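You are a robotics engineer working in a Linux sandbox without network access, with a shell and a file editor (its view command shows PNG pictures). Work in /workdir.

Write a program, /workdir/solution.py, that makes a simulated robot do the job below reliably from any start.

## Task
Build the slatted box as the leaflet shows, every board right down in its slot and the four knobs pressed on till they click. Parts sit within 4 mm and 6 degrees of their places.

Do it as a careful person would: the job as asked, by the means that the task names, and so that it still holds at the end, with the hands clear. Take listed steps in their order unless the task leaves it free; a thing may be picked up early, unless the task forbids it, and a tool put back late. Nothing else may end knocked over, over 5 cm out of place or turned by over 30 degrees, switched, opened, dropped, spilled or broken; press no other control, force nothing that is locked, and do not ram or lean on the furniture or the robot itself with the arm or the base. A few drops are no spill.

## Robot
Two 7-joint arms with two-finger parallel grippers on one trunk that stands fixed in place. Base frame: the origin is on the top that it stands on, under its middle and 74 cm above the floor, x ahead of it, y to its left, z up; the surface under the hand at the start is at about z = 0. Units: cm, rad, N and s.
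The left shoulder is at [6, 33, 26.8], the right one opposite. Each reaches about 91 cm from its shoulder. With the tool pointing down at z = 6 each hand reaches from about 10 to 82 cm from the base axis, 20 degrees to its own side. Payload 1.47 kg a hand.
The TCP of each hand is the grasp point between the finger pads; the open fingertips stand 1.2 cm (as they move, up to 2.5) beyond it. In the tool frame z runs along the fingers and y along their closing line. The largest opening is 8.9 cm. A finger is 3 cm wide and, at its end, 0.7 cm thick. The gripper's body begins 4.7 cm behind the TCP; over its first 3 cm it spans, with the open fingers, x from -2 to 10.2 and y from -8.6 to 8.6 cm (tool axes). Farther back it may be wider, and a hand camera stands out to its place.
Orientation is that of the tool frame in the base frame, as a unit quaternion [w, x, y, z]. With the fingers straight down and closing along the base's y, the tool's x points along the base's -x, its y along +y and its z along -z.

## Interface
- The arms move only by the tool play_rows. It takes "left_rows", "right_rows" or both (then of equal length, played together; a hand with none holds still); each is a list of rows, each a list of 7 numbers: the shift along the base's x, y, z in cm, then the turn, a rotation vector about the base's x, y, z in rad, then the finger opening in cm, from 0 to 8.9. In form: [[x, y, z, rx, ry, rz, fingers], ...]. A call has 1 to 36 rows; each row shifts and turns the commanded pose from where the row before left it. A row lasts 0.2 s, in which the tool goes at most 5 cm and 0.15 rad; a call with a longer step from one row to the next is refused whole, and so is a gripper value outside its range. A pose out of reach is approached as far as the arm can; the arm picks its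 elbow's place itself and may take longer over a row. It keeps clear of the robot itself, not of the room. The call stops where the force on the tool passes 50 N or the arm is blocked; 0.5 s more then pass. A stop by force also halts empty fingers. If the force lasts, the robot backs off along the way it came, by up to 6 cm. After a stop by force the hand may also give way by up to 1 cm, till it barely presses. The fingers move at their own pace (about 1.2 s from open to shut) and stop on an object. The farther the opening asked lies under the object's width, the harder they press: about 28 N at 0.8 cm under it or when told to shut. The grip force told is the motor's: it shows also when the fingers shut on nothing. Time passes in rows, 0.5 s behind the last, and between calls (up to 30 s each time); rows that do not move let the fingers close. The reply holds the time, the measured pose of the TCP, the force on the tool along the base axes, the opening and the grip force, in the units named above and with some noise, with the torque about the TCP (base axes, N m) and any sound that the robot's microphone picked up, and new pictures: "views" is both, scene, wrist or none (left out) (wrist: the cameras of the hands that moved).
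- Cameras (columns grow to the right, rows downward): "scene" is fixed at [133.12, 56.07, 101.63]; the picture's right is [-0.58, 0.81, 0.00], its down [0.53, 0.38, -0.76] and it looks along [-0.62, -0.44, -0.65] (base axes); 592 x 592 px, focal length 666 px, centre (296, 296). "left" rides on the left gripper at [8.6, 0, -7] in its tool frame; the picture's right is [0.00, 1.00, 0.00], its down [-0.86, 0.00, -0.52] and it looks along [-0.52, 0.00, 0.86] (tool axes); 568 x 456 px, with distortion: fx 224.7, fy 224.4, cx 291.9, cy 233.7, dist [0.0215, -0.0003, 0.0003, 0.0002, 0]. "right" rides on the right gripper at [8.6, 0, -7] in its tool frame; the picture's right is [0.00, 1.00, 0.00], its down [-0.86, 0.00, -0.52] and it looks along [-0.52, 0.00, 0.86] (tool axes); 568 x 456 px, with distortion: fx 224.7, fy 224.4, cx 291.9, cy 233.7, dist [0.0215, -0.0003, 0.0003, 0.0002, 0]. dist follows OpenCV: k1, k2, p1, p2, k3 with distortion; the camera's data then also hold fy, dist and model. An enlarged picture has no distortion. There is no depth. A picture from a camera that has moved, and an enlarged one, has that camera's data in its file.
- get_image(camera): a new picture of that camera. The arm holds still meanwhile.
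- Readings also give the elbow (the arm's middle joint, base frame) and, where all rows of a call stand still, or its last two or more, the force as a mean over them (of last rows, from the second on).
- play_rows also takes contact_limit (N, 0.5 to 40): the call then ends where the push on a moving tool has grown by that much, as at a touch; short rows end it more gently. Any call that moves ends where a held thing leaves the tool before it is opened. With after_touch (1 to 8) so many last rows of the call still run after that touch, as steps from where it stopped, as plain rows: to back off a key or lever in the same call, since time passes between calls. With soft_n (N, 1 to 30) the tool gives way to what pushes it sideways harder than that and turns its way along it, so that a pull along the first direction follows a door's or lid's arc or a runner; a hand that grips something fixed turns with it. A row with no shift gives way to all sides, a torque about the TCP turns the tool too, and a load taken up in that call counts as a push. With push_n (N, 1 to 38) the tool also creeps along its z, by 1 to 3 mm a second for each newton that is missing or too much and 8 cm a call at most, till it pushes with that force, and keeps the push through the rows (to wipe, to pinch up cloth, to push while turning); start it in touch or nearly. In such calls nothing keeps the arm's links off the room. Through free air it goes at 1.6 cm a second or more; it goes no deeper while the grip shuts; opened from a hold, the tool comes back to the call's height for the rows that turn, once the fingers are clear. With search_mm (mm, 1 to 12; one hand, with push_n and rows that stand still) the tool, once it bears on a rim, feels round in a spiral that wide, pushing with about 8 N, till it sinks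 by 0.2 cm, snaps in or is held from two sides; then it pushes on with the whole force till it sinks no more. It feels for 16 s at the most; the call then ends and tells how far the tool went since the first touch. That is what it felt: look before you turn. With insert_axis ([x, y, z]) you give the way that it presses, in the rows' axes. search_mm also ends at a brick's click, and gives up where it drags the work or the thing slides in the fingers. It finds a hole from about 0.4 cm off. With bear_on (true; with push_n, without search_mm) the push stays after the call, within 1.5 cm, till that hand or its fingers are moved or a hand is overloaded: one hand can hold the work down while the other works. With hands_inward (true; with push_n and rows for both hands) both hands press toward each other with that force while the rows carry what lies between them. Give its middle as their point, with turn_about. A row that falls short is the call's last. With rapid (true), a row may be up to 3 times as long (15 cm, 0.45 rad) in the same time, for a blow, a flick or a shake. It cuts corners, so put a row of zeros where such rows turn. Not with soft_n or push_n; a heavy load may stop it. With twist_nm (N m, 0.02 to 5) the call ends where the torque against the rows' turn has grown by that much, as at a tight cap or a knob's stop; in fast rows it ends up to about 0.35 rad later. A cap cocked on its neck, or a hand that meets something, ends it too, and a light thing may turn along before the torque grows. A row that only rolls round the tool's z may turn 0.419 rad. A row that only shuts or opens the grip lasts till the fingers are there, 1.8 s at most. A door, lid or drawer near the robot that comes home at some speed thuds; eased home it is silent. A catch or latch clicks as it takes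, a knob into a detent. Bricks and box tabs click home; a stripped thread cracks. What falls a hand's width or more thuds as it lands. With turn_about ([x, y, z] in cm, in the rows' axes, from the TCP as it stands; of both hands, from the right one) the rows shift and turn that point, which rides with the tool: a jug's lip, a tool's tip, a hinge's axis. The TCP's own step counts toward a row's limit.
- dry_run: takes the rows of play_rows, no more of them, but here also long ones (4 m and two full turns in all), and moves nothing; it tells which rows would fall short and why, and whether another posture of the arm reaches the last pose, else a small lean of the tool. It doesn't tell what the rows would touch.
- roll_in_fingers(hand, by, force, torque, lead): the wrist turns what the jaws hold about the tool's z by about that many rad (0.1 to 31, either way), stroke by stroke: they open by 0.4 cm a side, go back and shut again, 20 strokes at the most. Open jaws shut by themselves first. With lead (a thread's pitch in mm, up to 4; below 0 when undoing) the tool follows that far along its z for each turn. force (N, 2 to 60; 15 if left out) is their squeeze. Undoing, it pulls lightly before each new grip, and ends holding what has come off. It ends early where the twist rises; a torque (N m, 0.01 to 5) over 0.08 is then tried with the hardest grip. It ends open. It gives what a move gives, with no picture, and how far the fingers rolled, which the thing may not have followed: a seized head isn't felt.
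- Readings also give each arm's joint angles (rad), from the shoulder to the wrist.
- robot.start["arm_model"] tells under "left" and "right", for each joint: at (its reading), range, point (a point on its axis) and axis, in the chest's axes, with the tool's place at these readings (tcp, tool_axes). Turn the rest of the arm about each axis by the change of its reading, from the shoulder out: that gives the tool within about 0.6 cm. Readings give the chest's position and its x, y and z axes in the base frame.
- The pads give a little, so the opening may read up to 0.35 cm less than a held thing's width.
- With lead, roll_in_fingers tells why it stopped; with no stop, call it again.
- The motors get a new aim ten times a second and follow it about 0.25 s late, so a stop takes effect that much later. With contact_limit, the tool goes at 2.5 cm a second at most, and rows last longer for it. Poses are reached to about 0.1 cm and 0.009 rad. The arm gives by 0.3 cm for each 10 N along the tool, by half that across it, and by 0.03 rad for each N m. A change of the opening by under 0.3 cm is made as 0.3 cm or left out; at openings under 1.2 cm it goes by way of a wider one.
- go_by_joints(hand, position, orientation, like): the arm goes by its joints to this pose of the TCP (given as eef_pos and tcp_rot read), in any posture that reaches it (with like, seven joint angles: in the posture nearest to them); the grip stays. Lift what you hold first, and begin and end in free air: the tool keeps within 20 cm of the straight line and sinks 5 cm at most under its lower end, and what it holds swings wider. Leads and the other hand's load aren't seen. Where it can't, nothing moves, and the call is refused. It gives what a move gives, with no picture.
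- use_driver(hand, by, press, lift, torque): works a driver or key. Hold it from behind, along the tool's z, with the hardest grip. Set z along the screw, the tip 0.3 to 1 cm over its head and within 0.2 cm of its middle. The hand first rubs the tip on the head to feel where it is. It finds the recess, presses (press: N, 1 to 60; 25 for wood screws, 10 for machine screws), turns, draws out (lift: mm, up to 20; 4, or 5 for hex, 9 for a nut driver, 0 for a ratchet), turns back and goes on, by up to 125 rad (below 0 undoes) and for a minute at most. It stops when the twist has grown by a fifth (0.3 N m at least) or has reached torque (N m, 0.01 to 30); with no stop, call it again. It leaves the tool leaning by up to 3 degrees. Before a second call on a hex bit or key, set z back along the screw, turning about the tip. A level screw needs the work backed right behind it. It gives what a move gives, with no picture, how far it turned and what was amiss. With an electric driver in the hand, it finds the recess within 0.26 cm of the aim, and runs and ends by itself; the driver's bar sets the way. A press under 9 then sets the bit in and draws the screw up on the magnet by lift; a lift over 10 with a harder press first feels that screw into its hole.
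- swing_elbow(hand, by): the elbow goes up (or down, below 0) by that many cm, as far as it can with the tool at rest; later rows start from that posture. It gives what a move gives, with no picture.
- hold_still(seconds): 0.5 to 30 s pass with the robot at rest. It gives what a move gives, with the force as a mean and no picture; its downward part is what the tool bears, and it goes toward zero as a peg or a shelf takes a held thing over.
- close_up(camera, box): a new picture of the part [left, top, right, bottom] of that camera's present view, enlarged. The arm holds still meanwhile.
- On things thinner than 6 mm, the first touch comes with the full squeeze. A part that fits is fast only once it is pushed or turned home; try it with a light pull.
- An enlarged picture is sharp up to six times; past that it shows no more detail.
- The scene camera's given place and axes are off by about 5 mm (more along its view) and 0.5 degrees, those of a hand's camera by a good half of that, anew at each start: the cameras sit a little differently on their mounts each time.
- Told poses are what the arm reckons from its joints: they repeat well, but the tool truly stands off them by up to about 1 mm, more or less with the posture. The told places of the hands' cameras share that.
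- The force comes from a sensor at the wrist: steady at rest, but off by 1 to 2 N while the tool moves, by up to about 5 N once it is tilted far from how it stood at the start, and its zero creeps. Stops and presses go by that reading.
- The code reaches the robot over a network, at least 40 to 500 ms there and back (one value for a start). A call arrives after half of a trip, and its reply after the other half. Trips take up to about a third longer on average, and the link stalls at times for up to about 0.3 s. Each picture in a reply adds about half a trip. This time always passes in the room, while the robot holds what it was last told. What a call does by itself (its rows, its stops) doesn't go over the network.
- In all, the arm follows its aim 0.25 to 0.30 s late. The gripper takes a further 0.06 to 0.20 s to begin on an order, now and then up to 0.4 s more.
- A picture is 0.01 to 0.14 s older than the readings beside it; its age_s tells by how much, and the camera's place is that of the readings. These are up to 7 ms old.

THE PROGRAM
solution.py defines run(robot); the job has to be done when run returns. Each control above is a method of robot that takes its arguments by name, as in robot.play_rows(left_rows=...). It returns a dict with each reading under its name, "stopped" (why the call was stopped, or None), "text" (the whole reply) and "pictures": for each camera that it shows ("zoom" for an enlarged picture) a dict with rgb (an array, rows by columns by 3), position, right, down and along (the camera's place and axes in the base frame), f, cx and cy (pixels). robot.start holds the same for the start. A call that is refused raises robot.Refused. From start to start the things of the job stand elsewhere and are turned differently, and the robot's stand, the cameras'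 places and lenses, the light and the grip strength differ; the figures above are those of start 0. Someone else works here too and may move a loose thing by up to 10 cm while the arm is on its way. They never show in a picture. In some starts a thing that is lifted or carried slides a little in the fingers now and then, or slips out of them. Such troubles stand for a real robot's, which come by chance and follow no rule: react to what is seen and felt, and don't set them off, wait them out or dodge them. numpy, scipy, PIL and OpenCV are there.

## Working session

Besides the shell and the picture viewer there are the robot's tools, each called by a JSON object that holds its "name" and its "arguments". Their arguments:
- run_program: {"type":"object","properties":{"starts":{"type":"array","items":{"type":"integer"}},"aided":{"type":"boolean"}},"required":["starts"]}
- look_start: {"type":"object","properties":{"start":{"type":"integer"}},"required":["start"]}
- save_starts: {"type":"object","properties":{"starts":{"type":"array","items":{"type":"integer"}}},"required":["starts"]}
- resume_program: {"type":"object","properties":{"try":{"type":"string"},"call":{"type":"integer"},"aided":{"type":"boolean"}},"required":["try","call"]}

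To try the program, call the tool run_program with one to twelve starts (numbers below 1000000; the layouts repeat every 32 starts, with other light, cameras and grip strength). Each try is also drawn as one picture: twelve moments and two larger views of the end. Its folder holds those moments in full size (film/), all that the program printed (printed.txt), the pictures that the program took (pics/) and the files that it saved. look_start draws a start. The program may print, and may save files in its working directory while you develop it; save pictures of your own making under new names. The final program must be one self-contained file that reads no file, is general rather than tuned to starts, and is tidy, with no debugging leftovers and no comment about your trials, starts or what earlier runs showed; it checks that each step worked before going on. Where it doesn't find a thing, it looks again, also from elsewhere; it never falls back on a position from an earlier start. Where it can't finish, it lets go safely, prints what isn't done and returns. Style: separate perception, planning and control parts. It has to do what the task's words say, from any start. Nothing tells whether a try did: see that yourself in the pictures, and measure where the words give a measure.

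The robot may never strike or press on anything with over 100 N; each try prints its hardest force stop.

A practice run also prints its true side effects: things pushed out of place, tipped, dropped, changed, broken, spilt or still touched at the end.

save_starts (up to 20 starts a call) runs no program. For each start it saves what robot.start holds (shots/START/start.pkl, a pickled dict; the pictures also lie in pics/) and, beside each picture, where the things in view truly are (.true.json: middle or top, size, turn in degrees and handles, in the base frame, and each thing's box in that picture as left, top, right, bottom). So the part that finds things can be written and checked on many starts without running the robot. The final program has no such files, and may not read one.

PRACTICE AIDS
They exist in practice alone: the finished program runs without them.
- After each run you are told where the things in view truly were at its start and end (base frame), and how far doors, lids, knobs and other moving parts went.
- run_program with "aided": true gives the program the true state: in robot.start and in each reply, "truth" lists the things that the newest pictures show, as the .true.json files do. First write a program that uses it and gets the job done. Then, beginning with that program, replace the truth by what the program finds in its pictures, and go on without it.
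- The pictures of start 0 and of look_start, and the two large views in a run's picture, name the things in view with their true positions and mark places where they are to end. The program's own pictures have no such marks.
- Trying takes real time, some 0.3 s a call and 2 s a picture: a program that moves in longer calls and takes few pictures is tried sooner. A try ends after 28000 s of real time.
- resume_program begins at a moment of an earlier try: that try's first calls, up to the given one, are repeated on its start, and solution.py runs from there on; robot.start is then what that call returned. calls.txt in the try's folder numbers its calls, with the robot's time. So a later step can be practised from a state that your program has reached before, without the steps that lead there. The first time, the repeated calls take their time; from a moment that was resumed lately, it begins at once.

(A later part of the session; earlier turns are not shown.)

```bash
cd /workdir && cat src/f_job.py
```

```text
# ======================================================================================================
# The job
# ======================================================================================================

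CLICK_FORCES = (12, 20, 26, 32, 38)
SEATING_FORCES = (8, 14)
# Where a part is tried, off the aim, while it catches on the rim of its seat.
NUDGES = ((0, 0), (-0.1, -0.1), (0.1, 0.1), (0.1, -0.1), (-0.1, 0.1), (0.25, 0), (-0.25, 0), (0, 0.25), (0, -0.25))
TOLERANCE = 0.3               # by which a part may be off its place and still count as seated


class Stuck(Exception):
    """The job can't go on."""


class Builder:
    def __init__(self, robot):
        self.arms = {side: Arm(robot, side) for side in SIDES}
        self.scene_eye = Eye(robot, "scene")
        self.scene = Scene()
        self.floor = None
        self.seats = []           # the places in the box
        self.slots = []           # the places in the holders

    # ---- moving

    def reach(self, arm, goal, alone=True):
        """Takes a hand to a pose at carrying height or above, if it can; with `alone` the other makes room first."""
        for other in self.arms.values():
            if alone and other is not arm:
                self.travel(other, RESTS[other.side], alone=False)
        if np.abs(arm.tool - goal)[:3].max() < 0.2:
            return True
        for attempt in range(3):
            if attempt or arm.is_flipped():
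                arm.regain_posture()
            if arm.follow(route(arm.side, arm.aim, goal, round(arm.opening, 1), self.scene.things, arm.load)):
                return True
        return False

    def travel(self, arm, goal, alone=True):
        if not self.reach(arm, goal, alone):
            raise Stuck(f"the {arm.side} arm can't get to {goal[:3, 3].round()}")

    # ---- looking round

    def look_from_afar(self, things=()):
        bodies = [body for arm in self.arms.values() for body in arm.body()]
        return self.scene_eye.look(self.scene_eye.start_pose, things, bodies)

    def look_twice(self, arm, part, support):
        """Views of a part from the hand and from afar, both set right by the support; None if that has moved."""
        things = [part, support] if support else [part]
        near = arm.look(things)
        if support and not self.scene.track([near], support):
            return None
        far = self.look_from_afar(things)
        known = [thing for thing in self.scene.group(support) if thing is not part] if support else []
        return [near, far] if not known or self.scene.align(far, known) else [near]

    def look_round(self, spot, radius):
        """Views of what is round a spot, from two sides and from afar."""
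        arm, views = self.arms["left" if spot[1] > 0 else "right"], []
        area = [Thing("area", frame((*spot[:2], 0)), [turned([(radius, 0), (radius, 10)], "plain", sides=8)])]
        for turn in (-75, 75):
            self.travel(arm, viewpoint(arm.side, (*spot[:2], 3), turn, 25))
            views.append(arm.look(area))
        return [*views, self.look_from_afar(area)]

    def overviews(self):
        """Pairs of pictures of the table, from one lookout after the other."""
        for lookout in LOOKOUTS:
            views = []
            for side, arm in self.arms.items():
                self.travel(arm, lookout[side], alone=False)
                views.append(arm.look())
            yield views

    def survey(self):
        """Finds the floor board, the holders with their parts, the leaflet and the knobs."""
        scene, missing = self.scene, ["floor", *HOLDERS, "leaflet"]
        for views in self.overviews():
            for kind in missing:
                scene.discover(views, kind)
            missing = [kind for kind in missing if not scene.of_kind(kind)]
            if not missing:
                scene.discover_knobs(views)
                return views
        raise Stuck("not found: " + ", ".join(missing))

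    def calibrate(self, arm):
        """Learns how a hand's camera sits on its mount, from views of the floor board from three sides."""
        for _ in range(3):
            views = []
            for turn in (-85, 0, 85):
                self.travel(arm, viewpoint(arm.side, self.floor.position, turn, 21))
                views.append(arm.look([self.floor]))
            if self.scene.calibrate(views, self.floor):
                return
            self.search(self.floor)
        raise Stuck("the floor board can't be made out clearly")

    def calibrate_scene_camera(self):
        view = self.look_from_afar()
        if self.scene.align(view, [thing for thing in self.scene.things if thing.kind != "leaflet"], reach=3.0):
            self.scene_eye.camera = view.camera

    def search(self, thing):
        """Looks all over the table for a thing, and its group, that isn't where it was."""
        if thing.kind == "knob" and not thing.support:
            return self.search_knobs()
        if not any(self.scene.relocate(views, thing) for views in self.overviews()):
            raise Stuck(f"lost sight of the {(thing.support or thing).kind}")

    def search_knobs(self):
        scene = self.scene
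        scene.things = scene.apart_from([knob for knob in scene.of_kind("knob") if knob.seat and not knob.support])
        for views in self.overviews():
            scene.discover_knobs(views)
            if len(scene.of_kind("knob")) >= len(CORNERS):
                break

    def recover(self, part, seats):
        """Finds a part that has gone astray: in one of these seats, or wherever it has got to."""
        scene, lost, part.seat = self.scene, part.pose, None
        seats = [seat for seat in seats if seat.support
                 and (seat.support is not self.floor or np.linalg.norm((seat.pose - lost)[:2, 3]) < 4)]
        self.empty_hands()
        rounds = ([*views, self.look_from_afar()] for views in self.overviews())
        for views in itertools.chain([self.look_round(part.middle, 22)], rounds):
            if any(scene.find_seated(views, part, seat, lost) for seat in seats):
                return
            if scene.find_fallen(views, part, 0.4):
                radius = np.linalg.norm(part.corners() - part.middle, axis=1).max() + 3
                if scene.find_fallen(self.look_round(part.middle, radius), part, 0.65):
                    return
        raise Stuck(f"the {part.kind} that has fallen can't be found")

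    # ---- taking and putting

    def sight(self, arm, transfer):
        """Looks at a part from where it is to be taken; False if the plan has to be made anew."""
        part, scene = transfer.part, self.scene
        planned = part.pose = part.pose @ frame(yaw=transfer.pick_turn)
        arm.asked_opening = transfer.grasp.opening
        if not self.reach(arm, hover_over(part.kind, part.pose @ transfer.grasp.pose)):
            part.setbacks.append((arm.side, transfer.grasp.tilt))
            return False
        view = arm.look(scene.group(part))
        if not part.seat:
            if not scene.refit([view, self.look_from_afar([part])], part):
                raise Astray
            return is_near(part.pose, planned, 1.0, 5)
        if not scene.track([view], part):
            self.search(part)
            return False
        if part.support:
            fit([view], [part], scene.things, IN_SLOT, reach=0.7)
        else:
            part.pose = frame((*part.position[:2], 0), yaw_of(planned))
            part.seat = table_seat(part.pose)
        scene.read_grooves(view)
        if part.solids is PLAIN_POST:
            self.travel(arm, viewpoint(arm.side, part.position, 0, 22))
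            scene.read_grooves(arm.look([part]))
            return False
        return is_near(part.pose, planned, 1.5, 8)

    def seize(self, arm, part, grasp, way_back):
        """Comes up to a part from that far back and grips it; if the fingers don't get it, goes back there."""
        goal = part.pose @ grasp.pose
        near = shifted(goal, 5.5 * unit(way_back))
        arm.glide(shifted(goal, way_back), near)
        arm.settle(near, tolerance=0.15)
        touched = arm.feel_along((goal - near)[:3, 3], 6)
        if not touched or is_near(arm.tool, goal, 0.5, 3):
            if not touched:
                arm.settle(goal)
            if touched or grasp.by_rims and arm.feel_along((0, 0, -0.9), 3, stride=0.15):
                arm.rise(0.35)
            arm.grip(0)
            if arm.holds(grasp):
                arm.load, part.seat = (part, grasp), None
                return True
            arm.grip(grasp.opening)
        arm.glide(shifted(goal, way_back))
        return False

    def take(self, arm, part, grasp):
        """Comes down on a part, grips it and lifts it."""
        goal = part.pose @ grasp.pose
        way_up = (hover_over(part.kind, goal) - goal)[:3, 3]
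        if not self.seize(arm, part, grasp, way_up):
            part.setbacks.append((arm.side, grasp.tilt))
            raise Astray
        arm.glide(shifted(arm.aim, way_up), stride=1.5)

    def hand_over(self, giver, grasp):
        """Passes the part in one hand to the other, which takes it with this grasp."""
        (part, first_grasp), taker = giver.load, self.arms[other_side(giver.side)]
        taker.asked_opening = grasp.opening
        for _ in range(3):
            held = giver.load[1]
            cost, meeting = best_meeting(giver.side, held, grasp)
            if cost == np.inf or not hands_apart(held, grasp):
                break
            self.travel(giver, meeting @ held.pose)
            self.travel(taker, part.pose @ grasp.pose @ frame((0, 0, -10)), alone=False)
            giver.grip(0)
            views = [taker.look([part], giver.body()), giver.look([part], taker.body()), self.look_from_afar([part])]
            self.scene.follow_in_hand(views, part, giver.tool)
            if not self.scene.refit(views, part):
                break
            giver.load = (part, replace(held, pose=inverse(part.pose) @ giver.tool))
            if is_near(giver.load[1].pose, held.pose, 2, 15) and self.seize(taker, part, grasp, -9 * taker.aim[:3, 2]):
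                giver.release()
                giver.glide(giver.aim @ frame((0, 0, -8)))
                return taker
        part.setbacks.append((giver.side, first_grasp.tilt))
        raise Astray

    def take_aim(self, arm, seat, turn):
        """Looks at the part in the hand and at its seat: the tool's pose with the part seated.

        None if the seat isn't where it was.
        """
        part, grasp = arm.load
        views = self.look_twice(arm, part, seat.support)
        if views is None:
            return None
        self.scene.follow_in_hand(views, part, arm.tool)
        arm.load = (part, replace(grasp, pose=inverse(part.pose) @ arm.tool))
        return seat.pose @ frame(yaw=turn) @ arm.load[1].pose

    def lower(self, arm, seat, goal, limit):
        """Lowers the tool, slowly near the rim and the bottom, till the push grows by the limit: the height left."""
        heights = [arm.aim[2, 3] - goal[2, 3]]
        while heights[-1] > -1.4:
            heights.append(heights[-1] - (0.5 if 1.0 < heights[-1] < seat.depth - 0.8 else 0.2))
        arm.play([shifted(arm.aim, (0, 0, height - heights[0])) for height in heights[1:]], contact_limit=limit)
        return arm.tool[2, 3] - goal[2, 3]

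    def insert(self, arm, seat, goal):
        """Lowers the part in the hand into its seat; True if it is felt to be in, and can't but slide home."""
        corners = apply(goal @ inverse(arm.tool), arm.load[0].corners())
        foot = apply(inverse(goal), corners[corners[:, 2] < corners[:, 2].min() + 0.5])
        for nudge in NUDGES:
            above = shifted(goal, seat.pose[:3, :3] @ (*nudge, seat.depth + 0.7))
            arm.glide(above, stride=1.5)
            arm.settle(above, foot)
            short = self.lower(arm, seat, goal, 7)
            if not seat.support:
                return True
            if not -0.4 < short - seat.depth < 0.4:
                break
        if short > 0.4:
            short = self.lower(arm, seat, goal, 11)
        return -0.4 < short < max(0.4, min(seat.depth - 3, 1.5))

    def shows_seated(self, arm, seat, turn):
        """Whether the part in the hand is seen in its seat, having slid in the fingers on the way."""
        part = arm.load[0]
        part.pose = seat.pose @ frame(yaw=turn)
        views = self.look_twice(arm, part, seat.support)
        return bool(views) and self.scene.misfit(views, part) < TOLERANCE

    def put(self, arm, seat, grasp):
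        """Brings the part in the hand to a seat and lets it go there; False if it doesn't get in."""
        part, others = arm.load[0], self.scene.apart_from([arm.load[0]])
        for _ in range(1 if part.kind == "knob" else 2):
            cost, turn = best_turn(arm.side, part.kind, grasp, seat.pose, seat.turns, others)
            if cost == np.inf:
                return False
            if not self.reach(arm, hover_over(part.kind, seat.pose @ frame(yaw=turn) @ grasp.pose)):
                break
            goal = self.take_aim(arm, seat, turn)
            if goal is None:
                self.search(seat.support)
                continue
            if (not is_near(arm.load[1].pose, grasp.pose, 0.6, 4)
                    and best_turn(arm.side, part.kind, arm.load[1], seat.pose, [turn], others)[0] == np.inf):
                if seat.support is self.floor:
                    break
                goal = seat.pose @ frame(yaw=turn) @ grasp.pose      # the slot levels a part that has swung
                arm.glide(at_height(goal, arm.aim[2, 3]))
            elif seat.support and arm.aim[2, 3] > goal[2, 3] + seat.depth + 4:
                arm.glide(shifted(goal, (0, 0, seat.depth + 2.5)))
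                goal = self.take_aim(arm, seat, turn)
            if goal is not None and (self.insert(arm, seat, goal) or self.shows_seated(arm, seat, turn)):
                arm.release()
                part.pose, part.seat = seat.pose @ frame(yaw=turn), seat
                arm.rise_to(max(carry_height(part.kind), arm.aim[2, 3] + 4))
                return True
            arm.rise_to(carry_height(part.kind))
        seat.setbacks.append((arm.side, grasp.tilt))
        return False

    def empty_hands(self):
        """Lays what is still in a hand on a bare spot, and lifts both hands clear."""
        for arm in self.arms.values():
            while arm.load:
                with suppress(Astray):
                    arm.rise_to(CARRY_HEIGHT)
                    self.travel(arm, over_bare_spot(arm.side, self.scene.apart_from([arm.load[0]])))
                    arm.feel_along((0, 0, -CARRY_HEIGHT), 4)
                    arm.release()
            arm.rise_to(CARRY_HEIGHT)

    def press_down(self, arm, part, grasp, forces):
        """Presses with the shut fingertips on a part's top where it was held: by how much that is then too high."""
        back, top = arm.aim, apply(part.pose, (grasp.pose[0, 3], 0, part.height))
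        tip = (-np.clip(tilt_of(back) / 12, -1.3, 1.3), 0, fingertip_reach(0))
        on_top = shifted(back, top - apply(back, tip))
        above = at_height(on_top, max(back[2, 3], on_top[2, 3] + 1.5))
        arm.grip(0)
        arm.glide(above)
        arm.settle(above)
        touched = arm.feel_along((0, 0, (on_top - above)[2, 3] - 1.3), 5, stride=0.25)
        lowest = apply(arm.press(forces) if touched else arm.tool, tip)
        arm.asked_opening = grasp.opening
        arm.glide(above)
        return lowest[2] - top[2] if touched else np.inf

    def confirm(self, arm, part, grasp):
        """Makes sure that a part that has been let go in the box is right down in its place; False if it isn't."""
        self.travel(arm, hover_over(part.kind, part.pose @ grasp.pose))
        if part.kind == "knob":
            clicks = arm.clicks
            for _ in range(2):
                height = self.press_down(arm, part, grasp, CLICK_FORCES)
                if arm.clicks > clicks:
                    return True
            return height < TOLERANCE
        views = self.look_twice(arm, part, part.support)
        return (views and self.scene.misfit(views, part) < TOLERANCE
                or self.press_down(arm, part, grasp, SEATING_FORCES) < TOLERANCE)

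    def carry_out(self, transfer):
        arm, part, grasp, seats = self.arms[transfer.side], transfer.part, transfer.grasp, [transfer.seat]
        try:
            if not self.sight(arm, transfer):
                return
            seats += [part.seat] if part.seat else []
            seats += stopovers(self.scene.things, part.kind, self.vacant(self.slots, part.kind))
            self.take(arm, part, grasp)
            if transfer.second_grasp:
                arm, grasp = self.hand_over(arm, transfer.second_grasp), transfer.second_grasp
            if not any(self.put(arm, seat, grasp) for seat in seats):
                raise Astray
            if not part.support:      # laid on the table, it may have rolled over
                self.recover(part, [])
        except Astray:
            self.recover(part, seats)
        if part.seat in self.seats and not self.confirm(arm, part, grasp):
            self.recover(part, [])

    def drag_clear(self, part):
        """Drags a loose part that can't be gripped where it lies into the open; False if there is no way."""
        way = dragging(self.scene.things, part)
        if way:
            side, tool, shift = way
            arm = self.arms[side]
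            part.dead_ends.append(part.middle)
            arm.asked_opening = 0
            self.travel(arm, hover_over(part.kind, tool))
            arm.glide(shifted(tool, (0, 0, 1.5)))
            if arm.feel_along((0, 0, -2.5), 3, stride=0.25):
                arm.drag(shift)
            self.recover(part, [])
        return bool(way)

    # ---- the steps

    def vacant(self, seats, kind):
        """Those of the seats for this kind of part in which nothing stands."""
        return [seat for seat in seats if seat.kind == kind and not occupants(seat, self.scene.of_kind(kind))]

    def unfilled(self, kind):
        """The seats in the box that haven't got their part of this kind for good."""
        return [seat for seat in self.seats
                if seat.kind == kind and all(thing.seat is not seat for thing in self.scene.things)]

    def advance(self, kind):
        """Makes one move toward filling the seats of a kind, with a fallen part first; False if there is none."""
        things, free_seats = self.scene.things, self.vacant(self.slots + self.seats, kind)
        parts = [part for part in self.scene.of_kind(kind) if part.seat and part.seat not in self.seats]
        fallen = [part for part in self.scene.of_kind(kind) if not part.seat]
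        for part in fallen:
            transfer = rescue(things, part, stopovers(things, kind, free_seats)) or laying_down(things, part)
            if transfer:
                self.carry_out(transfer)
            if transfer or self.drag_clear(part):
                return True
        transfer = next_transfer(things, parts, self.unfilled(kind), free_seats)
        if transfer:
            self.carry_out(transfer)
            for part in fallen:       # it may have leaned on what was taken
                self.recover(part, [])
        return bool(transfer) or any(self.drag_clear(part) for part in parts if not part.support)

    def do_step(self, kind):
        for _ in range(6 * len(self.unfilled(kind)) + 6):
            if kind == "knob" and len(self.scene.of_kind(kind)) < len(CORNERS):
                self.search_knobs()
            if not self.advance(kind):
                raise Stuck(f"there is no way to bring the next {kind} to its place")
            if not self.unfilled(kind):
                return
        raise Stuck(f"too many attempts at the next {kind}")

    def prepare(self):
        """Finds the kit and learns how the three cameras sit."""
        for arm in self.arms.values():
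            arm.untwist()
        views = self.survey()
        self.floor = self.scene.of_kind("floor")[0]
        self.slots = [thing.seat for thing in self.scene.things if thing.support]
        self.seats = [Seat(kind, place, self.floor, depth, SYMMETRY[kind])
                      for kind, depth, places in STEPS for place in places]
        for arm in reversed(self.arms.values()):
            self.calibrate(arm)
        for thing in self.scene.things:
            if thing is not self.floor and not thing.support:
                self.scene.track(views, thing)
        self.calibrate_scene_camera()

    def inspect(self):
        """The parts at the top of the finished box that don't show in their places."""
        views = self.look_round(self.floor.position, 16)[:2]
        self.scene.track(views, self.floor)
        return [part for part in self.scene.group(self.floor)[1:]
                if part.kind not in ("post", "green slat") and self.scene.misfit(views, part, 0.4) > 0.7]

    def build(self):
        self.prepare()
        for kind, _, _ in STEPS:
            self.do_step(kind)
        for part in self.inspect():
            print(f"Not sure that the {part.kind} at {part.position[:2].round()} is right in its place.")

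    def withdraw(self):
        """Leaves the hands empty and high, and the right shoulder's housing turned away from the leaflet's stand."""
        self.empty_hands()
        self.travel(self.arms["left"], RESTS["left"], alone=False)
        self.arms["right"].regain_posture(facing=25)


def run(robot):
    builder = Builder(robot)
    try:
        builder.build()
    except (Stuck, robot.Refused) as reason:
        print(f"Can't go on: {reason}.")
        for kind, _, places in STEPS:
            left = len(builder.unfilled(kind)) if builder.seats else len(places)
            if left:
                print(f"Not done: {kind}, {left} of {len(places)}.")
    with suppress(Stuck, robot.Refused):
        builder.withdraw()
```

```bash
cd /workdir && cat src/d_planning.py
```

```text
# ======================================================================================================
# Planning: which hand takes which part to which seat, with what grasp and along what way
# ======================================================================================================

SIDES = ("left", "right")
SHOULDERS = {"left": np.array([6, 33, 26.8]), "right": np.array([6, -33, 26.8])}
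UPPER_ARM, FOREARM = 29.8, 35.1
ELBOW_CRANK = 0.178           # rad by which the elbow lies ahead of the upper arm's axis
STRETCH_RANGE = (13.0, 63.0)  # of the wrist from the shoulder
ELBOW_REAR = -9.0             # the elbow is kept ahead of this where there is a choice: no camera sees behind it
COLUMN_ROOM = 22.0            # that a hand leaves to the column of the other arm
TWIST_LIMIT = 146.0           # of the hand against the arm
CARRY_HEIGHT = 24.5           # of the TCP: what it carries is clear of the box and the holders
KNOB_CARRY_HEIGHT = 18.0
HIGH_WAY = 40.0               # a height of the TCP that is clear of everything
TILTS = {0: 0.0, 10: 0.6, 20: 1.6, 30: 3.5, 38: 7.0, -10: 1.5, -20: 3.0, -30: 5.0}    # and what they cost
STOPOVER_COST = 7.0
SETBACK_COST = 6.0            # of trying again what has failed
MEETING_POINT = (48, 0, 27)   # where one hand passes a part to the other
FAR_LIMIT = 66.0              # nothing is dragged farther out than this, toward the table's edge
LEG_ROWS = 16                 # a way of more rows is split, so that the elbow can be raised in between


# Where a part that lies flat is taken across its edges: the middle between the fingers, and the width there.
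SLAT_RIMS = [((x, 0, 2.3), 4.0) for x in (-6, -3, 0, 3, 6)]
RIMS = {"post": [((0, 0, z), POST_WIDTH) for z in (2.9, 4.4, 6.5, 8.5)],
        "divider": [((x, 0, 5.2), 8.0) for x in (-4.9, 4.9)],
        "end board": [((x, 0, 2.8), 5.6) for x in (-0.7, 0.7)], "green slat": SLAT_RIMS, "cream slat": SLAT_RIMS}


def other_side(side):
    return SIDES[1 - SIDES.index(side)]


def bearing(side, position):
    return np.degrees(np.arctan2(*(np.asarray(position) - SHOULDERS[side])[[1, 0]]))


def twist(side, tool):
    return wrap(heading_of(tool) - bearing(side, tool[:3, 3]))


def wrist_of(side, tool):
    behind = tool[:3, 3] - 24.7 * tool[:3, 2]
    inward = SHOULDERS[side] - behind
    inward = inward - (inward @ tool[:3, 2]) * tool[:3, 2]
    return behind + 7.6 * inward / np.linalg.norm(inward)


def stretch_of(side, tool):
    return np.linalg.norm(wrist_of(side, tool) - SHOULDERS[side])


def top_elbow(side, tool):
    """Where the elbow is when it is as high as it can be."""
    shoulder, wrist = SHOULDERS[side], wrist_of(side, tool)
    stretch = np.linalg.norm(wrist - shoulder)
    along = (wrist - shoulder) / stretch
    up = np.array([0, 0, 1]) - along[2] * along
    out = (stretch ** 2 + UPPER_ARM ** 2 - FOREARM ** 2) / (2 * stretch)
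    return shoulder + out * along + np.sqrt(max(UPPER_ARM ** 2 - out ** 2, 0)) * up / np.linalg.norm(up)


def eased(side, tool, stretch, rear=ELBOW_REAR):
    """The pose, shifted level till the arm is stretched no more than this and its elbow is no farther back."""
    inward = apply(frame(yaw=bearing(side, wrist_of(side, tool))), (-0.25, 0, 0))
    for _ in range(200):
        if stretch_of(side, tool) > stretch:
            tool = shifted(tool, inward)
        elif top_elbow(side, tool)[0] < rear:
            tool = shifted(tool, (0.25, 0, 0))
        else:
            break
    return tool


def strain(side, tool):
    """How awkward a pose of the tool is for an arm; infinite out of its reach."""
    stretch, turn = stretch_of(side, tool), abs(twist(side, tool))
    if not STRETCH_RANGE[0] <= stretch <= STRETCH_RANGE[1] or turn > TWIST_LIMIT or tool[2, 2] > -0.55:
        return np.inf
    if cdist([tool[:2, 3], wrist_of(side, tool)[:2]], [SHOULDERS[other_side(side)][:2]]).min() < COLUMN_ROOM:
        return np.inf
    near_limits = 20 * max(stretch + 1.3 - STRETCH_RANGE[1], 0) + 2 * max(turn + 7 - TWIST_LIMIT, 0)
    return (turn / 100) ** 2 + (max(stretch - 55, 25 - stretch, 0) / 5) ** 2 + near_limits


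def arm_room(side, tool, points):
    """How much room points leave to an arm with its elbow up: enough from one on, none at zero.

    The shoulder's housing stands out to the arm's left; its rim is also taken as it stands when the elbow drifts.
    """
    shoulder, elbow, wrist = SHOULDERS[side], top_elbow(side, tool), wrist_of(side, tool)
    left = np.cross((0, 0, 1), wrist - shoulder)
    left /= np.linalg.norm(left)
    upper = Rotation.from_rotvec(-ELBOW_CRANK * left).apply(elbow - shoulder) / UPPER_ARM
    links = [*np.linspace(shoulder + 3.5 * left, shoulder + UPPER_ARM * upper, 14), *np.linspace(elbow, wrist, 10)[:-2]]
    rim = 3.5 * np.cross(left, upper) + 5.8 * left + 2.8 * upper
    rims = [shoulder + apply(frame(yaw=drift), rim) for drift in (-15, 0, 15)]
    return min((cdist(points, links).min() - 5.0) / 2.5, (cdist(points, rims).min() - 2.6) / 1.2)


def crowding(side, tool, opening, obstacles, load=None):
    """What it costs that the arm, the hand or its load come close to things; infinite where they touch."""
    bodies = [Thing("hand", tool, [*hand_shape(opening), CAMERA_HOUSING])]
    if bodies[0].corners()[:, 2].min() < 0:
        return np.inf
    if load:
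        bodies.append(Thing(load[0].kind, tool @ inverse(load[1].pose)))
    stands = [thing for thing in obstacles if thing.kind == "leaflet"]
    others = [thing for thing in obstacles if thing not in stands]
    room = min([arm_room(side, tool, stand.skin()) for stand in stands] + [1.0])
    for body in bodies:
        room = min(room, gap_between(body, stands) / 1.2, gap_between(body, others) / 0.25) if room > 0 else room
    return 30 * (1 - room) if room > 0 else np.inf


@dataclass(eq=False)
class Grasp:
    """A way to hold a part."""
    cost: float
    pose: np.ndarray          # of the tool, in the part's frame
    tilt: float               # of the tool, where the part is put down
    width: float              # of the part between the fingers
    by_rims: bool = False     # with the fingertips right down on what the part lies on

    @property
    def opening(self):
        return round(min(self.width + 1.6, 8.9), 1) if self.width else 0


def grasps(kind):
    """The ways to hold a kind of part for putting it in its place."""
    for tilt, cost in TILTS.items():
        lowest = fingertip_drop(THICKNESS, tilt)
        if kind == "post":
            for heading in (0, 90, 180, 270):
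                yield Grasp(cost, tool_pose((0, 0, 9.4), heading, tilt), tilt, POST_WIDTH)
                yield Grasp(cost + 0.5, tool_pose((0, 0, 10.2), heading, tilt), tilt, POST_WIDTH)
        elif kind == "knob":
            yield Grasp(cost, tool_pose((0, 0, lowest + 0.2), 0, tilt), tilt, KNOB_WIDTH)
        elif kind in ("divider", "end board"):
            yield Grasp(cost, tool_pose((0, 0, 8.2), 0, tilt), tilt, THICKNESS)
            yield Grasp(cost + 12, tool_pose((0, 0, lowest + 7.8), 0, tilt), tilt, THICKNESS)
        else:
            for offset, extra in ((3.2, 0.0), (4.2, 0.4), (5.2, 1.0), (6.2, 2.0), (-3.2, 4.0)):
                yield Grasp(cost + extra, tool_pose((offset, 0, lowest + 2.25), 0, tilt), tilt, THICKNESS)
                yield Grasp(cost + extra + 0.5, tool_pose((offset, 0, lowest + 2.6), 0, tilt), tilt, THICKNESS)


def slot_grasps(kind):
    """The ways to hold a kind of part for standing it in any slot."""
    for grasp, offset in itertools.product(grasps(kind), (0, -2, 2, -4, 4)):
        if offset == 0 or kind in ("divider", "end board"):
            yield replace(grasp, cost=grasp.cost + abs(offset) / 2, pose=shifted(grasp.pose, (offset, 0, 0)))


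def rim_grasps(kind):
    """The ways to pick up a kind of part that lies flat."""
    for (middle, width), sense, tilt in itertools.product(RIMS[kind], (-90, 90), (0, 20, -20, 30)):
        if kind == "post":
            depth, squares = width / 2, [tool_pose(middle, heading, tilt=sense) for heading in (0, 90, 180, 270)]
        else:
            depth, squares = THICKNESS / 2, [tool_pose(middle, 0, roll=sense)]
        lowest = fingertip_drop(width, tilt)
        for square in squares:
            yield Grasp(2 * TILTS[tilt], square @ frame((0, 0, depth - lowest - 0.15), pitch=tilt), tilt, width, True)


def righting_grasps(knob):
    """The ways to pick up a fallen knob, each with the tilt that then stands it up, or else lays it on its side."""
    steepest, ground, waist = max(TILTS), knob.corners()[:, 2].min(), apply(knob.pose, (0, 0, 0.7))
    for heading, tilt in itertools.product(range(0, 360, 10), (0, 20, -20, steepest, -steepest)):
        tool = tool_pose(waist, heading, tilt)
        depth = (ground + fingertip_drop(KNOB_WIDTH, tilt) + 0.2 - waist[2]) / tool[2, 2]
        held = inverse(knob.pose) @ tool @ frame((0, 0, depth))
        upright = tilt_of(held)
        stands_up = abs(upright) < steepest + KNOB_TIPS_BACK
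        wanted = upright if stands_up else upright - np.copysign(KNOB_ON_SIDE, upright)
        righting = np.clip(wanted, -steepest, steepest)
        if abs(roll_of(held)) < 6:
            cost = abs(tilt) / 20 + abs(wanted - righting) / 3 + (0 if stands_up else 40)
            yield Grasp(cost, held, righting, KNOB_WIDTH)


def carry_height(kind):
    return KNOB_CARRY_HEIGHT if kind == "knob" else CARRY_HEIGHT


def hover_over(kind, tool):
    """Where the tool comes down from to this pose: the steepest way between the fingers, to a knob along itself."""
    way = tool[:3, 2] if kind == "knob" and tool[2, 3] < 5 else (0, 0, 1) - tool[2, 1] * tool[:3, 1]
    return shifted(tool, way / way[2] * (carry_height(kind) - tool[2, 3])) if abs(way[2]) > 0.3 else tool


def best_turn(side, kind, grasp, pose, turns, obstacles):
    """The best of the turns of a part at this pose for the hand to come down on it: (cost, turn)."""
    tools = {turn: pose @ frame(yaw=turn) @ grasp.pose for turn in turns}
    ways = {turn: (tool, hover_over(kind, tool)) for turn, tool in tools.items()}
    best = (np.inf, 0)
    for effort, turn in sorted((max(strain(side, tool) for tool in way), turn) for turn, way in ways.items()):
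        cost = effort
        for tool in np.linspace(*ways[turn], 5):
            if cost < best[0]:
                cost = max(cost, effort + crowding(side, tool, grasp.opening, obstacles))
        best = min(best, (cost, turn))
    return best


@dataclass
class Transfer:
    """A hand's taking of a part to a seat; the part is first turned as its symmetry allows."""
    cost: float
    side: str
    part: Thing
    seat: Seat | None
    grasp: Grasp
    pick_turn: float
    second_grasp: Grasp | None = None     # with which the other hand takes the part over on the way


def setback_cost(part_or_seat, side, grasp):
    return SETBACK_COST * part_or_seat.setbacks.count((side, grasp.tilt))


def best_transfer(things, parts, seat):
    """The easiest way to bring one of the parts to the seat with one hand; None if there is none."""
    best = None
    for side, grasp in itertools.product(SIDES, sorted(grasps(seat.kind), key=lambda way: way.cost)):
        cost = grasp.cost + setback_cost(seat, side, grasp)
        limit = best.cost if best else np.inf
        if cost < limit:
            others = [thing for thing in things if thing not in parts]
            cost += best_turn(side, seat.kind, grasp, seat.pose, seat.turns, others)[0]
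        for part in parts if cost < limit else ():
            others = [thing for thing in things if thing is not part]
            extra, turn = best_turn(side, part.kind, grasp, part.pose, SYMMETRY[part.kind], others)
            extra += setback_cost(part, side, grasp)
            if cost + extra < limit:
                best, limit = Transfer(cost + extra, side, part, seat, grasp, turn), cost + extra
    return best


def bare_spots(things):
    """Places on the table with nothing near them, the roomiest first."""
    spots = np.array([(x, y, 0.0) for x in (36, 44, 52, 60) for y in range(-24, 25, 6)])
    rooms = cdist(spots[:, :2], np.vstack([thing.skin() for thing in things])[:, :2]).min(1)
    return [frame(spots[i]) for i in np.argsort(-rooms) if rooms[i] > 4.5]


def over_bare_spot(side, things):
    """A pose from which a hand can come down on the table, with as much room as it can reach."""
    tools = [tool_pose((*spot[:2, 3], CARRY_HEIGHT), 0) for spot in bare_spots(things)]
    return next((tool for tool in tools if strain(side, tool) < 2), own_side(side, 40, 20, CARRY_HEIGHT))


def stopovers(things, kind, free_seats):
    """Where a part may be put down, to be taken on with another grasp or hand."""
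    if kind == "knob":
        return [table_seat(spot) for spot in bare_spots(things)]
    return [replace(seat, turns=FITTING_TURNS[kind]) for seat in free_seats]


def occupants(seat, parts):
    return [part for part in parts if part.seat and part.distance(apply(seat.pose, [(0, 0, 1)]))[0] < 0.1]


def plan_for_seat(things, parts, seat, other_seats):
    """The first transfer on the way to filling the seat, and the cost of the whole way."""
    direct = best_transfer(things, parts, seat)
    best = (direct.cost if direct else np.inf, direct)
    if best[0] < STOPOVER_COST:
        return best
    for stop in stopovers(things, seat.kind, other_seats):
        waiting = Thing(seat.kind, stop.pose, seat=stop)
        second = best_transfer([*things, waiting], [waiting], seat)
        first = second and STOPOVER_COST + second.cost < best[0] and best_transfer(things, parts, stop)
        if first and STOPOVER_COST + first.cost + second.cost < best[0]:
            best = (STOPOVER_COST + first.cost + second.cost, first)
    return best


def next_transfer(things, parts, seats, free_seats):
    """What to do next to fill the seats with the parts: the hardest comes first, while others can be stopovers."""
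    plans = [plan_for_seat(things, occupants(seat, parts) or parts, seat,
                           [other for other in free_seats if other is not seat])
             for seat in [seat for seat in seats if seat in free_seats] or seats]
    plans = [plan for plan in plans if plan[1]]
    return max(plans, key=lambda plan: plan[0])[1] if plans else None


def best_meeting(side, first, second):
    """Where a hand best passes on a part, each hand coming down on it from its own side: (cost, pose of the part)."""
    held = {side: first, other_side(side): second}
    left, right = (held[side].pose for side in SIDES)
    up, leftward = -unit(left[:3, 2] + right[:3, 2]), unit(right[:3, 2] - left[:3, 2])
    middle = np.eye(4)
    middle[:3] = np.column_stack([np.cross(leftward, up), leftward, up, (left + right)[:3, 3] / 2])
    poses = [frame(MEETING_POINT, yaw) @ inverse(middle) for yaw in range(-45, 46, 15)]
    return min(((sum(strain(side, pose @ held[side].pose) for side in SIDES), pose) for pose in poses),
               key=lambda meeting: meeting[0])


def hands_apart(first, second):
    """Whether two hands can hold a part at once, and the second can come up to it."""
    def hand(grasp, opening, back=0.0):
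        return Thing("hand", grasp.pose @ frame((0, 0, -back)), [*hand_shape(opening), CAMERA_HOUSING])

    others = [hand(second, second.opening, back) for back in (0, 3, 6)]
    return gap_between(hand(first, first.opening), others) > 0.8


def pickups(things, part, ways, turns):
    """The transfers, still without a seat, in which a fallen part is taken in one of these ways, easiest first."""
    others, transfers = [thing for thing in things if thing is not part], []
    for side, grasp in itertools.product(SIDES, ways):
        effort, turn = best_turn(side, part.kind, grasp, part.pose, turns, things if grasp.by_rims else others)
        if effort < np.inf:
            cost = effort + grasp.cost + setback_cost(part, side, grasp)
            transfers.append(Transfer(cost, side, part, None, grasp, turn))
    return sorted(transfers, key=lambda transfer: transfer.cost)


def rescue(things, part, seats):
    """The easiest way to stand a fallen post or board in one of the seats, with one hand or both, if there is one."""
    kind, others = part.kind, [thing for thing in things if thing is not part]
    if kind == "knob":
        return None
    upright = sorted(slot_grasps(kind), key=lambda grasp: grasp.cost)

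    @lru_cache(None)
    def easiest_seat(side, grasp):
        return min(((best_turn(side, kind, grasp, seat.pose, seat.turns, others)[0], seat) for seat in seats),
                   key=lambda choice: choice[0], default=(np.inf, None))

    best = None
    for pickup in pickups(things, part, [*upright, *rim_grasps(kind)], SYMMETRY[kind]):
        first, passed_on = pickup.grasp, pickup.grasp.by_rims
        for second in upright if passed_on else [first]:
            cost = pickup.cost + passed_on * (STOPOVER_COST + second.cost)
            limit = best.cost if best else np.inf
            if passed_on and cost < limit:
                cost += best_meeting(pickup.side, first, second)[0]
            if cost < limit and (not passed_on or hands_apart(first, second)):
                extra, seat = easiest_seat(other_side(pickup.side) if passed_on else pickup.side, second)
                if cost + extra < limit:
                    best = replace(pickup, cost=cost + extra, seat=seat, second_grasp=second if passed_on else None)
    return best


def next_effort(side, laid, grasp, others):
    """What it will cost to go on with a part that one hand lays down: to right it if a knob, else for the other."""
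    if laid.kind != "knob":
        return min(best_turn(other_side(side), laid.kind, grasp, laid.pose, SYMMETRY[laid.kind], others)[0], 10)
    if lean_of(laid.pose) < KNOB_TIPS_BACK:
        return 0
    ways = sorted(righting_grasps(laid), key=lambda way: way.cost)[:2]
    return min([pickup.cost for pickup in pickups([laid, *others], laid, ways, (0,))] + [60])


def laying_down(things, part):
    """The easiest way to lay a fallen part in the open, so that it is easy to go on from there, if there is one."""
    kind, others = part.kind, [thing for thing in things if thing is not part]
    ways, turns = (righting_grasps(part), (0,)) if kind == "knob" else (rim_grasps(kind), SYMMETRY[kind])
    for pickup in pickups(things, part, ways, turns)[:20]:
        side, grasp = pickup.side, pickup.grasp
        laid = tool_pose((0, 0, fingertip_drop(grasp.width, grasp.tilt) + 0.2), 0, grasp.tilt) @ inverse(grasp.pose)
        laid = shifted(laid, -Thing(kind, laid).middle * (1, 1, 0))
        best = (np.inf, None)
        for spot, yaw in itertools.product(bare_spots(others)[:8], range(0, 360, 30)):
            lying = Thing(kind, spot @ frame(yaw=yaw) @ laid)
            effort = best_turn(side, kind, grasp, lying.pose, (0,), others)[0]
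            if effort < best[0] and gap_between(lying, others) > 2:
                best = min(best, (effort + next_effort(side, lying, grasp, others), lying), key=lambda way: way[0])
        if best[1]:
            return replace(pickup, seat=Seat(kind, best[1].pose, None, 0.0, (0,)))
    return None


def clear_shifts(part, others):
    """The ways to slide a part over the table without running into things, those that free it most first."""
    def slid(shift):
        return Thing(part.kind, shifted(part.pose, np.add(shift, (0, 0, 0.5))))

    skins, ways = np.vstack([thing.skin() for thing in others])[:, :2], []
    least_gap, farthest = min(gap_between(slid(0), others), 0), part.corners()[:, 0].max()
    for yaw in yaw_of(part.pose) + np.arange(0, 360, 7.5):
        for distance in (1.5, 3, 4.5, 6, 7.5, 9):
            shift = apply(frame(yaw=yaw), (distance, 0, 0))
            if gap_between(slid(shift), others) < least_gap or shift[0] > max(FAR_LIMIT - farthest, 0.8):
                break
            end, room = part.middle + shift, min(cdist(slid(shift).skin()[:, :2], skins).min(), 5)
            repeats = sum(max(4 - np.linalg.norm((end - place)[:2]), 0) for place in part.dead_ends)
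            ways.append((room + distance / 10 - np.linalg.norm((end - MEETING_POINT)[:2]) / 4 - repeats, shift))
    return [shift for _, shift in sorted(ways, key=lambda way: -way[0])]


def dragging(things, part):
    """How the shut fingertips can drag a fallen part into the open: (side, tool on it, shift), or None."""
    others, above = [thing for thing in things if thing is not part], part.middle + (0, 0, 20)
    origin, down = apply(inverse(part.pose), above), -part.pose[2:3, :3]
    top = frame(above - (0, 0, min(solid.entry(origin, down)[0] for solid in part.solids)))
    for shift in clear_shifts(part, others)[:30]:
        best = (np.inf,)
        for side, tilt in itertools.product(SIDES, TILTS):
            tip = (-np.clip(tilt / 12, -1.3, 1.3), 0, fingertip_reach(0))
            touch = Grasp(TILTS[tilt], tool_pose((0, 0, 0.1), 0, tilt) @ frame(np.negative(tip)), tilt, 0)
            cost, turn = best_turn(side, part.kind, touch, top, range(0, 360, 30), others)
            tool = top @ frame(yaw=turn) @ touch.pose
            cost += touch.cost + max(strain(side, pose) + crowding(side, pose, 0, others)
                                     for pose in np.linspace(tool, shifted(tool, shift), 4))
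            if cost < best[0]:
                best = (cost, side, tool, shift)
        if best[0] < np.inf:
            return best[1:]
    return None


def sweep(side, start, goal, stride=3.5):
    """Poses in reach from the start to the goal, eased at both ends; the hand turns the way its joint allows."""
    ends = np.array([[*tool[:3, 3], bearing(side, tool[:3, 3]) + twist(side, tool), tilt_of(tool), roll_of(tool)]
                     for tool in (start, goal)])
    change = ends[1] - ends[0]
    strides = max(np.linalg.norm(change[:3]) / stride, np.linalg.norm(change[3:]) / 7.5)
    speeds = np.array([min(k + 1, int(strides) + 3 - k, 2) for k in range(int(strides) + 3)], float)
    between = ends[0] + np.cumsum(speeds)[:-1, None] / speeds.sum() * change
    stretch = max(STRETCH_RANGE[1], stretch_of(side, start), stretch_of(side, goal)) + 0.2
    rear = min(ELBOW_REAR, top_elbow(side, start)[0], top_elbow(side, goal)[0]) - 1
    return [eased(side, tool_pose(row[:3], *row[3:]), stretch, rear) for row in between] + [goal]


def aloft(side, tool):
    return eased(side, at_height(tool, HIGH_WAY), STRETCH_RANGE[1] - 1)


def risk_of_loss(poses, floor):
    """How much of a way is where a knob, if it fell, would be lost in the box or over the table's edge."""
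    points = np.array([pose[:3, 3] for pose in poses])
    outside = np.maximum(np.abs(apply(inverse(floor.pose), points)[:, :2]) - (MORTISE_X, MORTISE_Y), 0)
    risks = np.maximum(1 - np.linalg.norm(outside, axis=1) / 6, (points[:, 0] - FAR_LIMIT) / 6)
    return np.clip(risks[1:], 0.02, 1) @ np.linalg.norm(np.diff(points, axis=0), axis=1)


def ways_round(side, start, goal, floor):
    """Detours past one or two corners of the box."""
    corners = [apply(floor.pose, (sx * (MORTISE_X + 6), sy * (MORTISE_Y + 6), goal[2, 3])) for sx, sy, _ in CORNERS]
    straight = sweep(side, start, goal)
    for first, turns in itertools.product(range(4), ((0,), (0, 1), (0, -1))):
        poses = [straight[len(straight) * (k + 1) // (len(turns) + 1)] for k in range(len(turns))]
        places = [corners[(first + turn) % 4] for turn in turns]
        yield [eased(side, tool_pose(place, bearing(side, place) + twist(side, pose), tilt_of(pose)),
                     STRETCH_RANGE[1] - 1) for place, pose in zip(places, poses)]


def route(side, start, goal, opening, obstacles, load=None):
    """Stations between two poses at carrying height or above: straight, else round the leaflet's stand or over it.

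    A knob is carried round the box, as the hands can't reach into that.
    """
    def ahead(tool):
        return shifted(tool, (max(50 - tool[0, 3], 0), 0, 0))

    stands = [thing for thing in obstacles if thing.kind == "leaflet"]
    boxes = [thing for thing in obstacles if thing.kind == "floor" and load and load[0].kind == "knob"]
    detours = [[], [ahead(goal)], [ahead(start)], [ahead(start), ahead(goal)], [aloft(side, start), aloft(side, goal)],
               *(way for floor in boxes for way in ways_round(side, start, goal, floor))]
    best = (np.inf, [goal])
    for stations in ([*detour, goal] for detour in detours):
        poses = [pose for leg in zip([start, *stations], stations) for pose in sweep(side, *leg)]
        cost = sum(risk_of_loss(poses, floor) / 3 for floor in boxes)
        if cost < best[0]:
            cost += max(crowding(side, pose, opening, stands, load) for pose in poses[1:-1])
            best = min(best, (cost, stations), key=lambda way: way[0])
    stations = []
    for leg in zip([start, *best[1]], best[1]):
        poses = sweep(side, *leg)
        stations += [poses[stretch[-1]] for stretch in np.array_split(range(len(poses)), 1 + len(poses) // LEG_ROWS)]
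    return stations


def viewpoint(side, target, turn, height):
    """A pose of the tool in reach, turned so against the arm, from which its camera looks at the target."""
    tilt = 15.0
    heading = bearing(side, target) + turn
    offset = 6.5 - (height + 9 - target[2]) * np.tan(np.radians(31 - tilt))
    tool = shifted(tool_pose((*target[:2], height), heading, tilt), apply(frame(yaw=heading), (-offset, 0, 0)))
    return eased(side, tool, STRETCH_RANGE[1] - 3)


def own_side(side, x, y, z, heading=0.0, tilt=0.0):
    """A pose given for the left hand, mirrored for the right."""
    sign = 1 if side == "left" else -1
    return tool_pose((x, sign * y, z), sign * heading, tilt)


RESTS = {side: own_side(side, 36, 50, 32) for side in SIDES}
LOOKOUTS = [{side: own_side(side, *pose) for side in SIDES}
            for pose in ((54, 27, 36, 0, 5), (42, 44, 38, 0, 5), (62, 14, 33, 0, 15), (52, 30, 36, 90, 0))]
```

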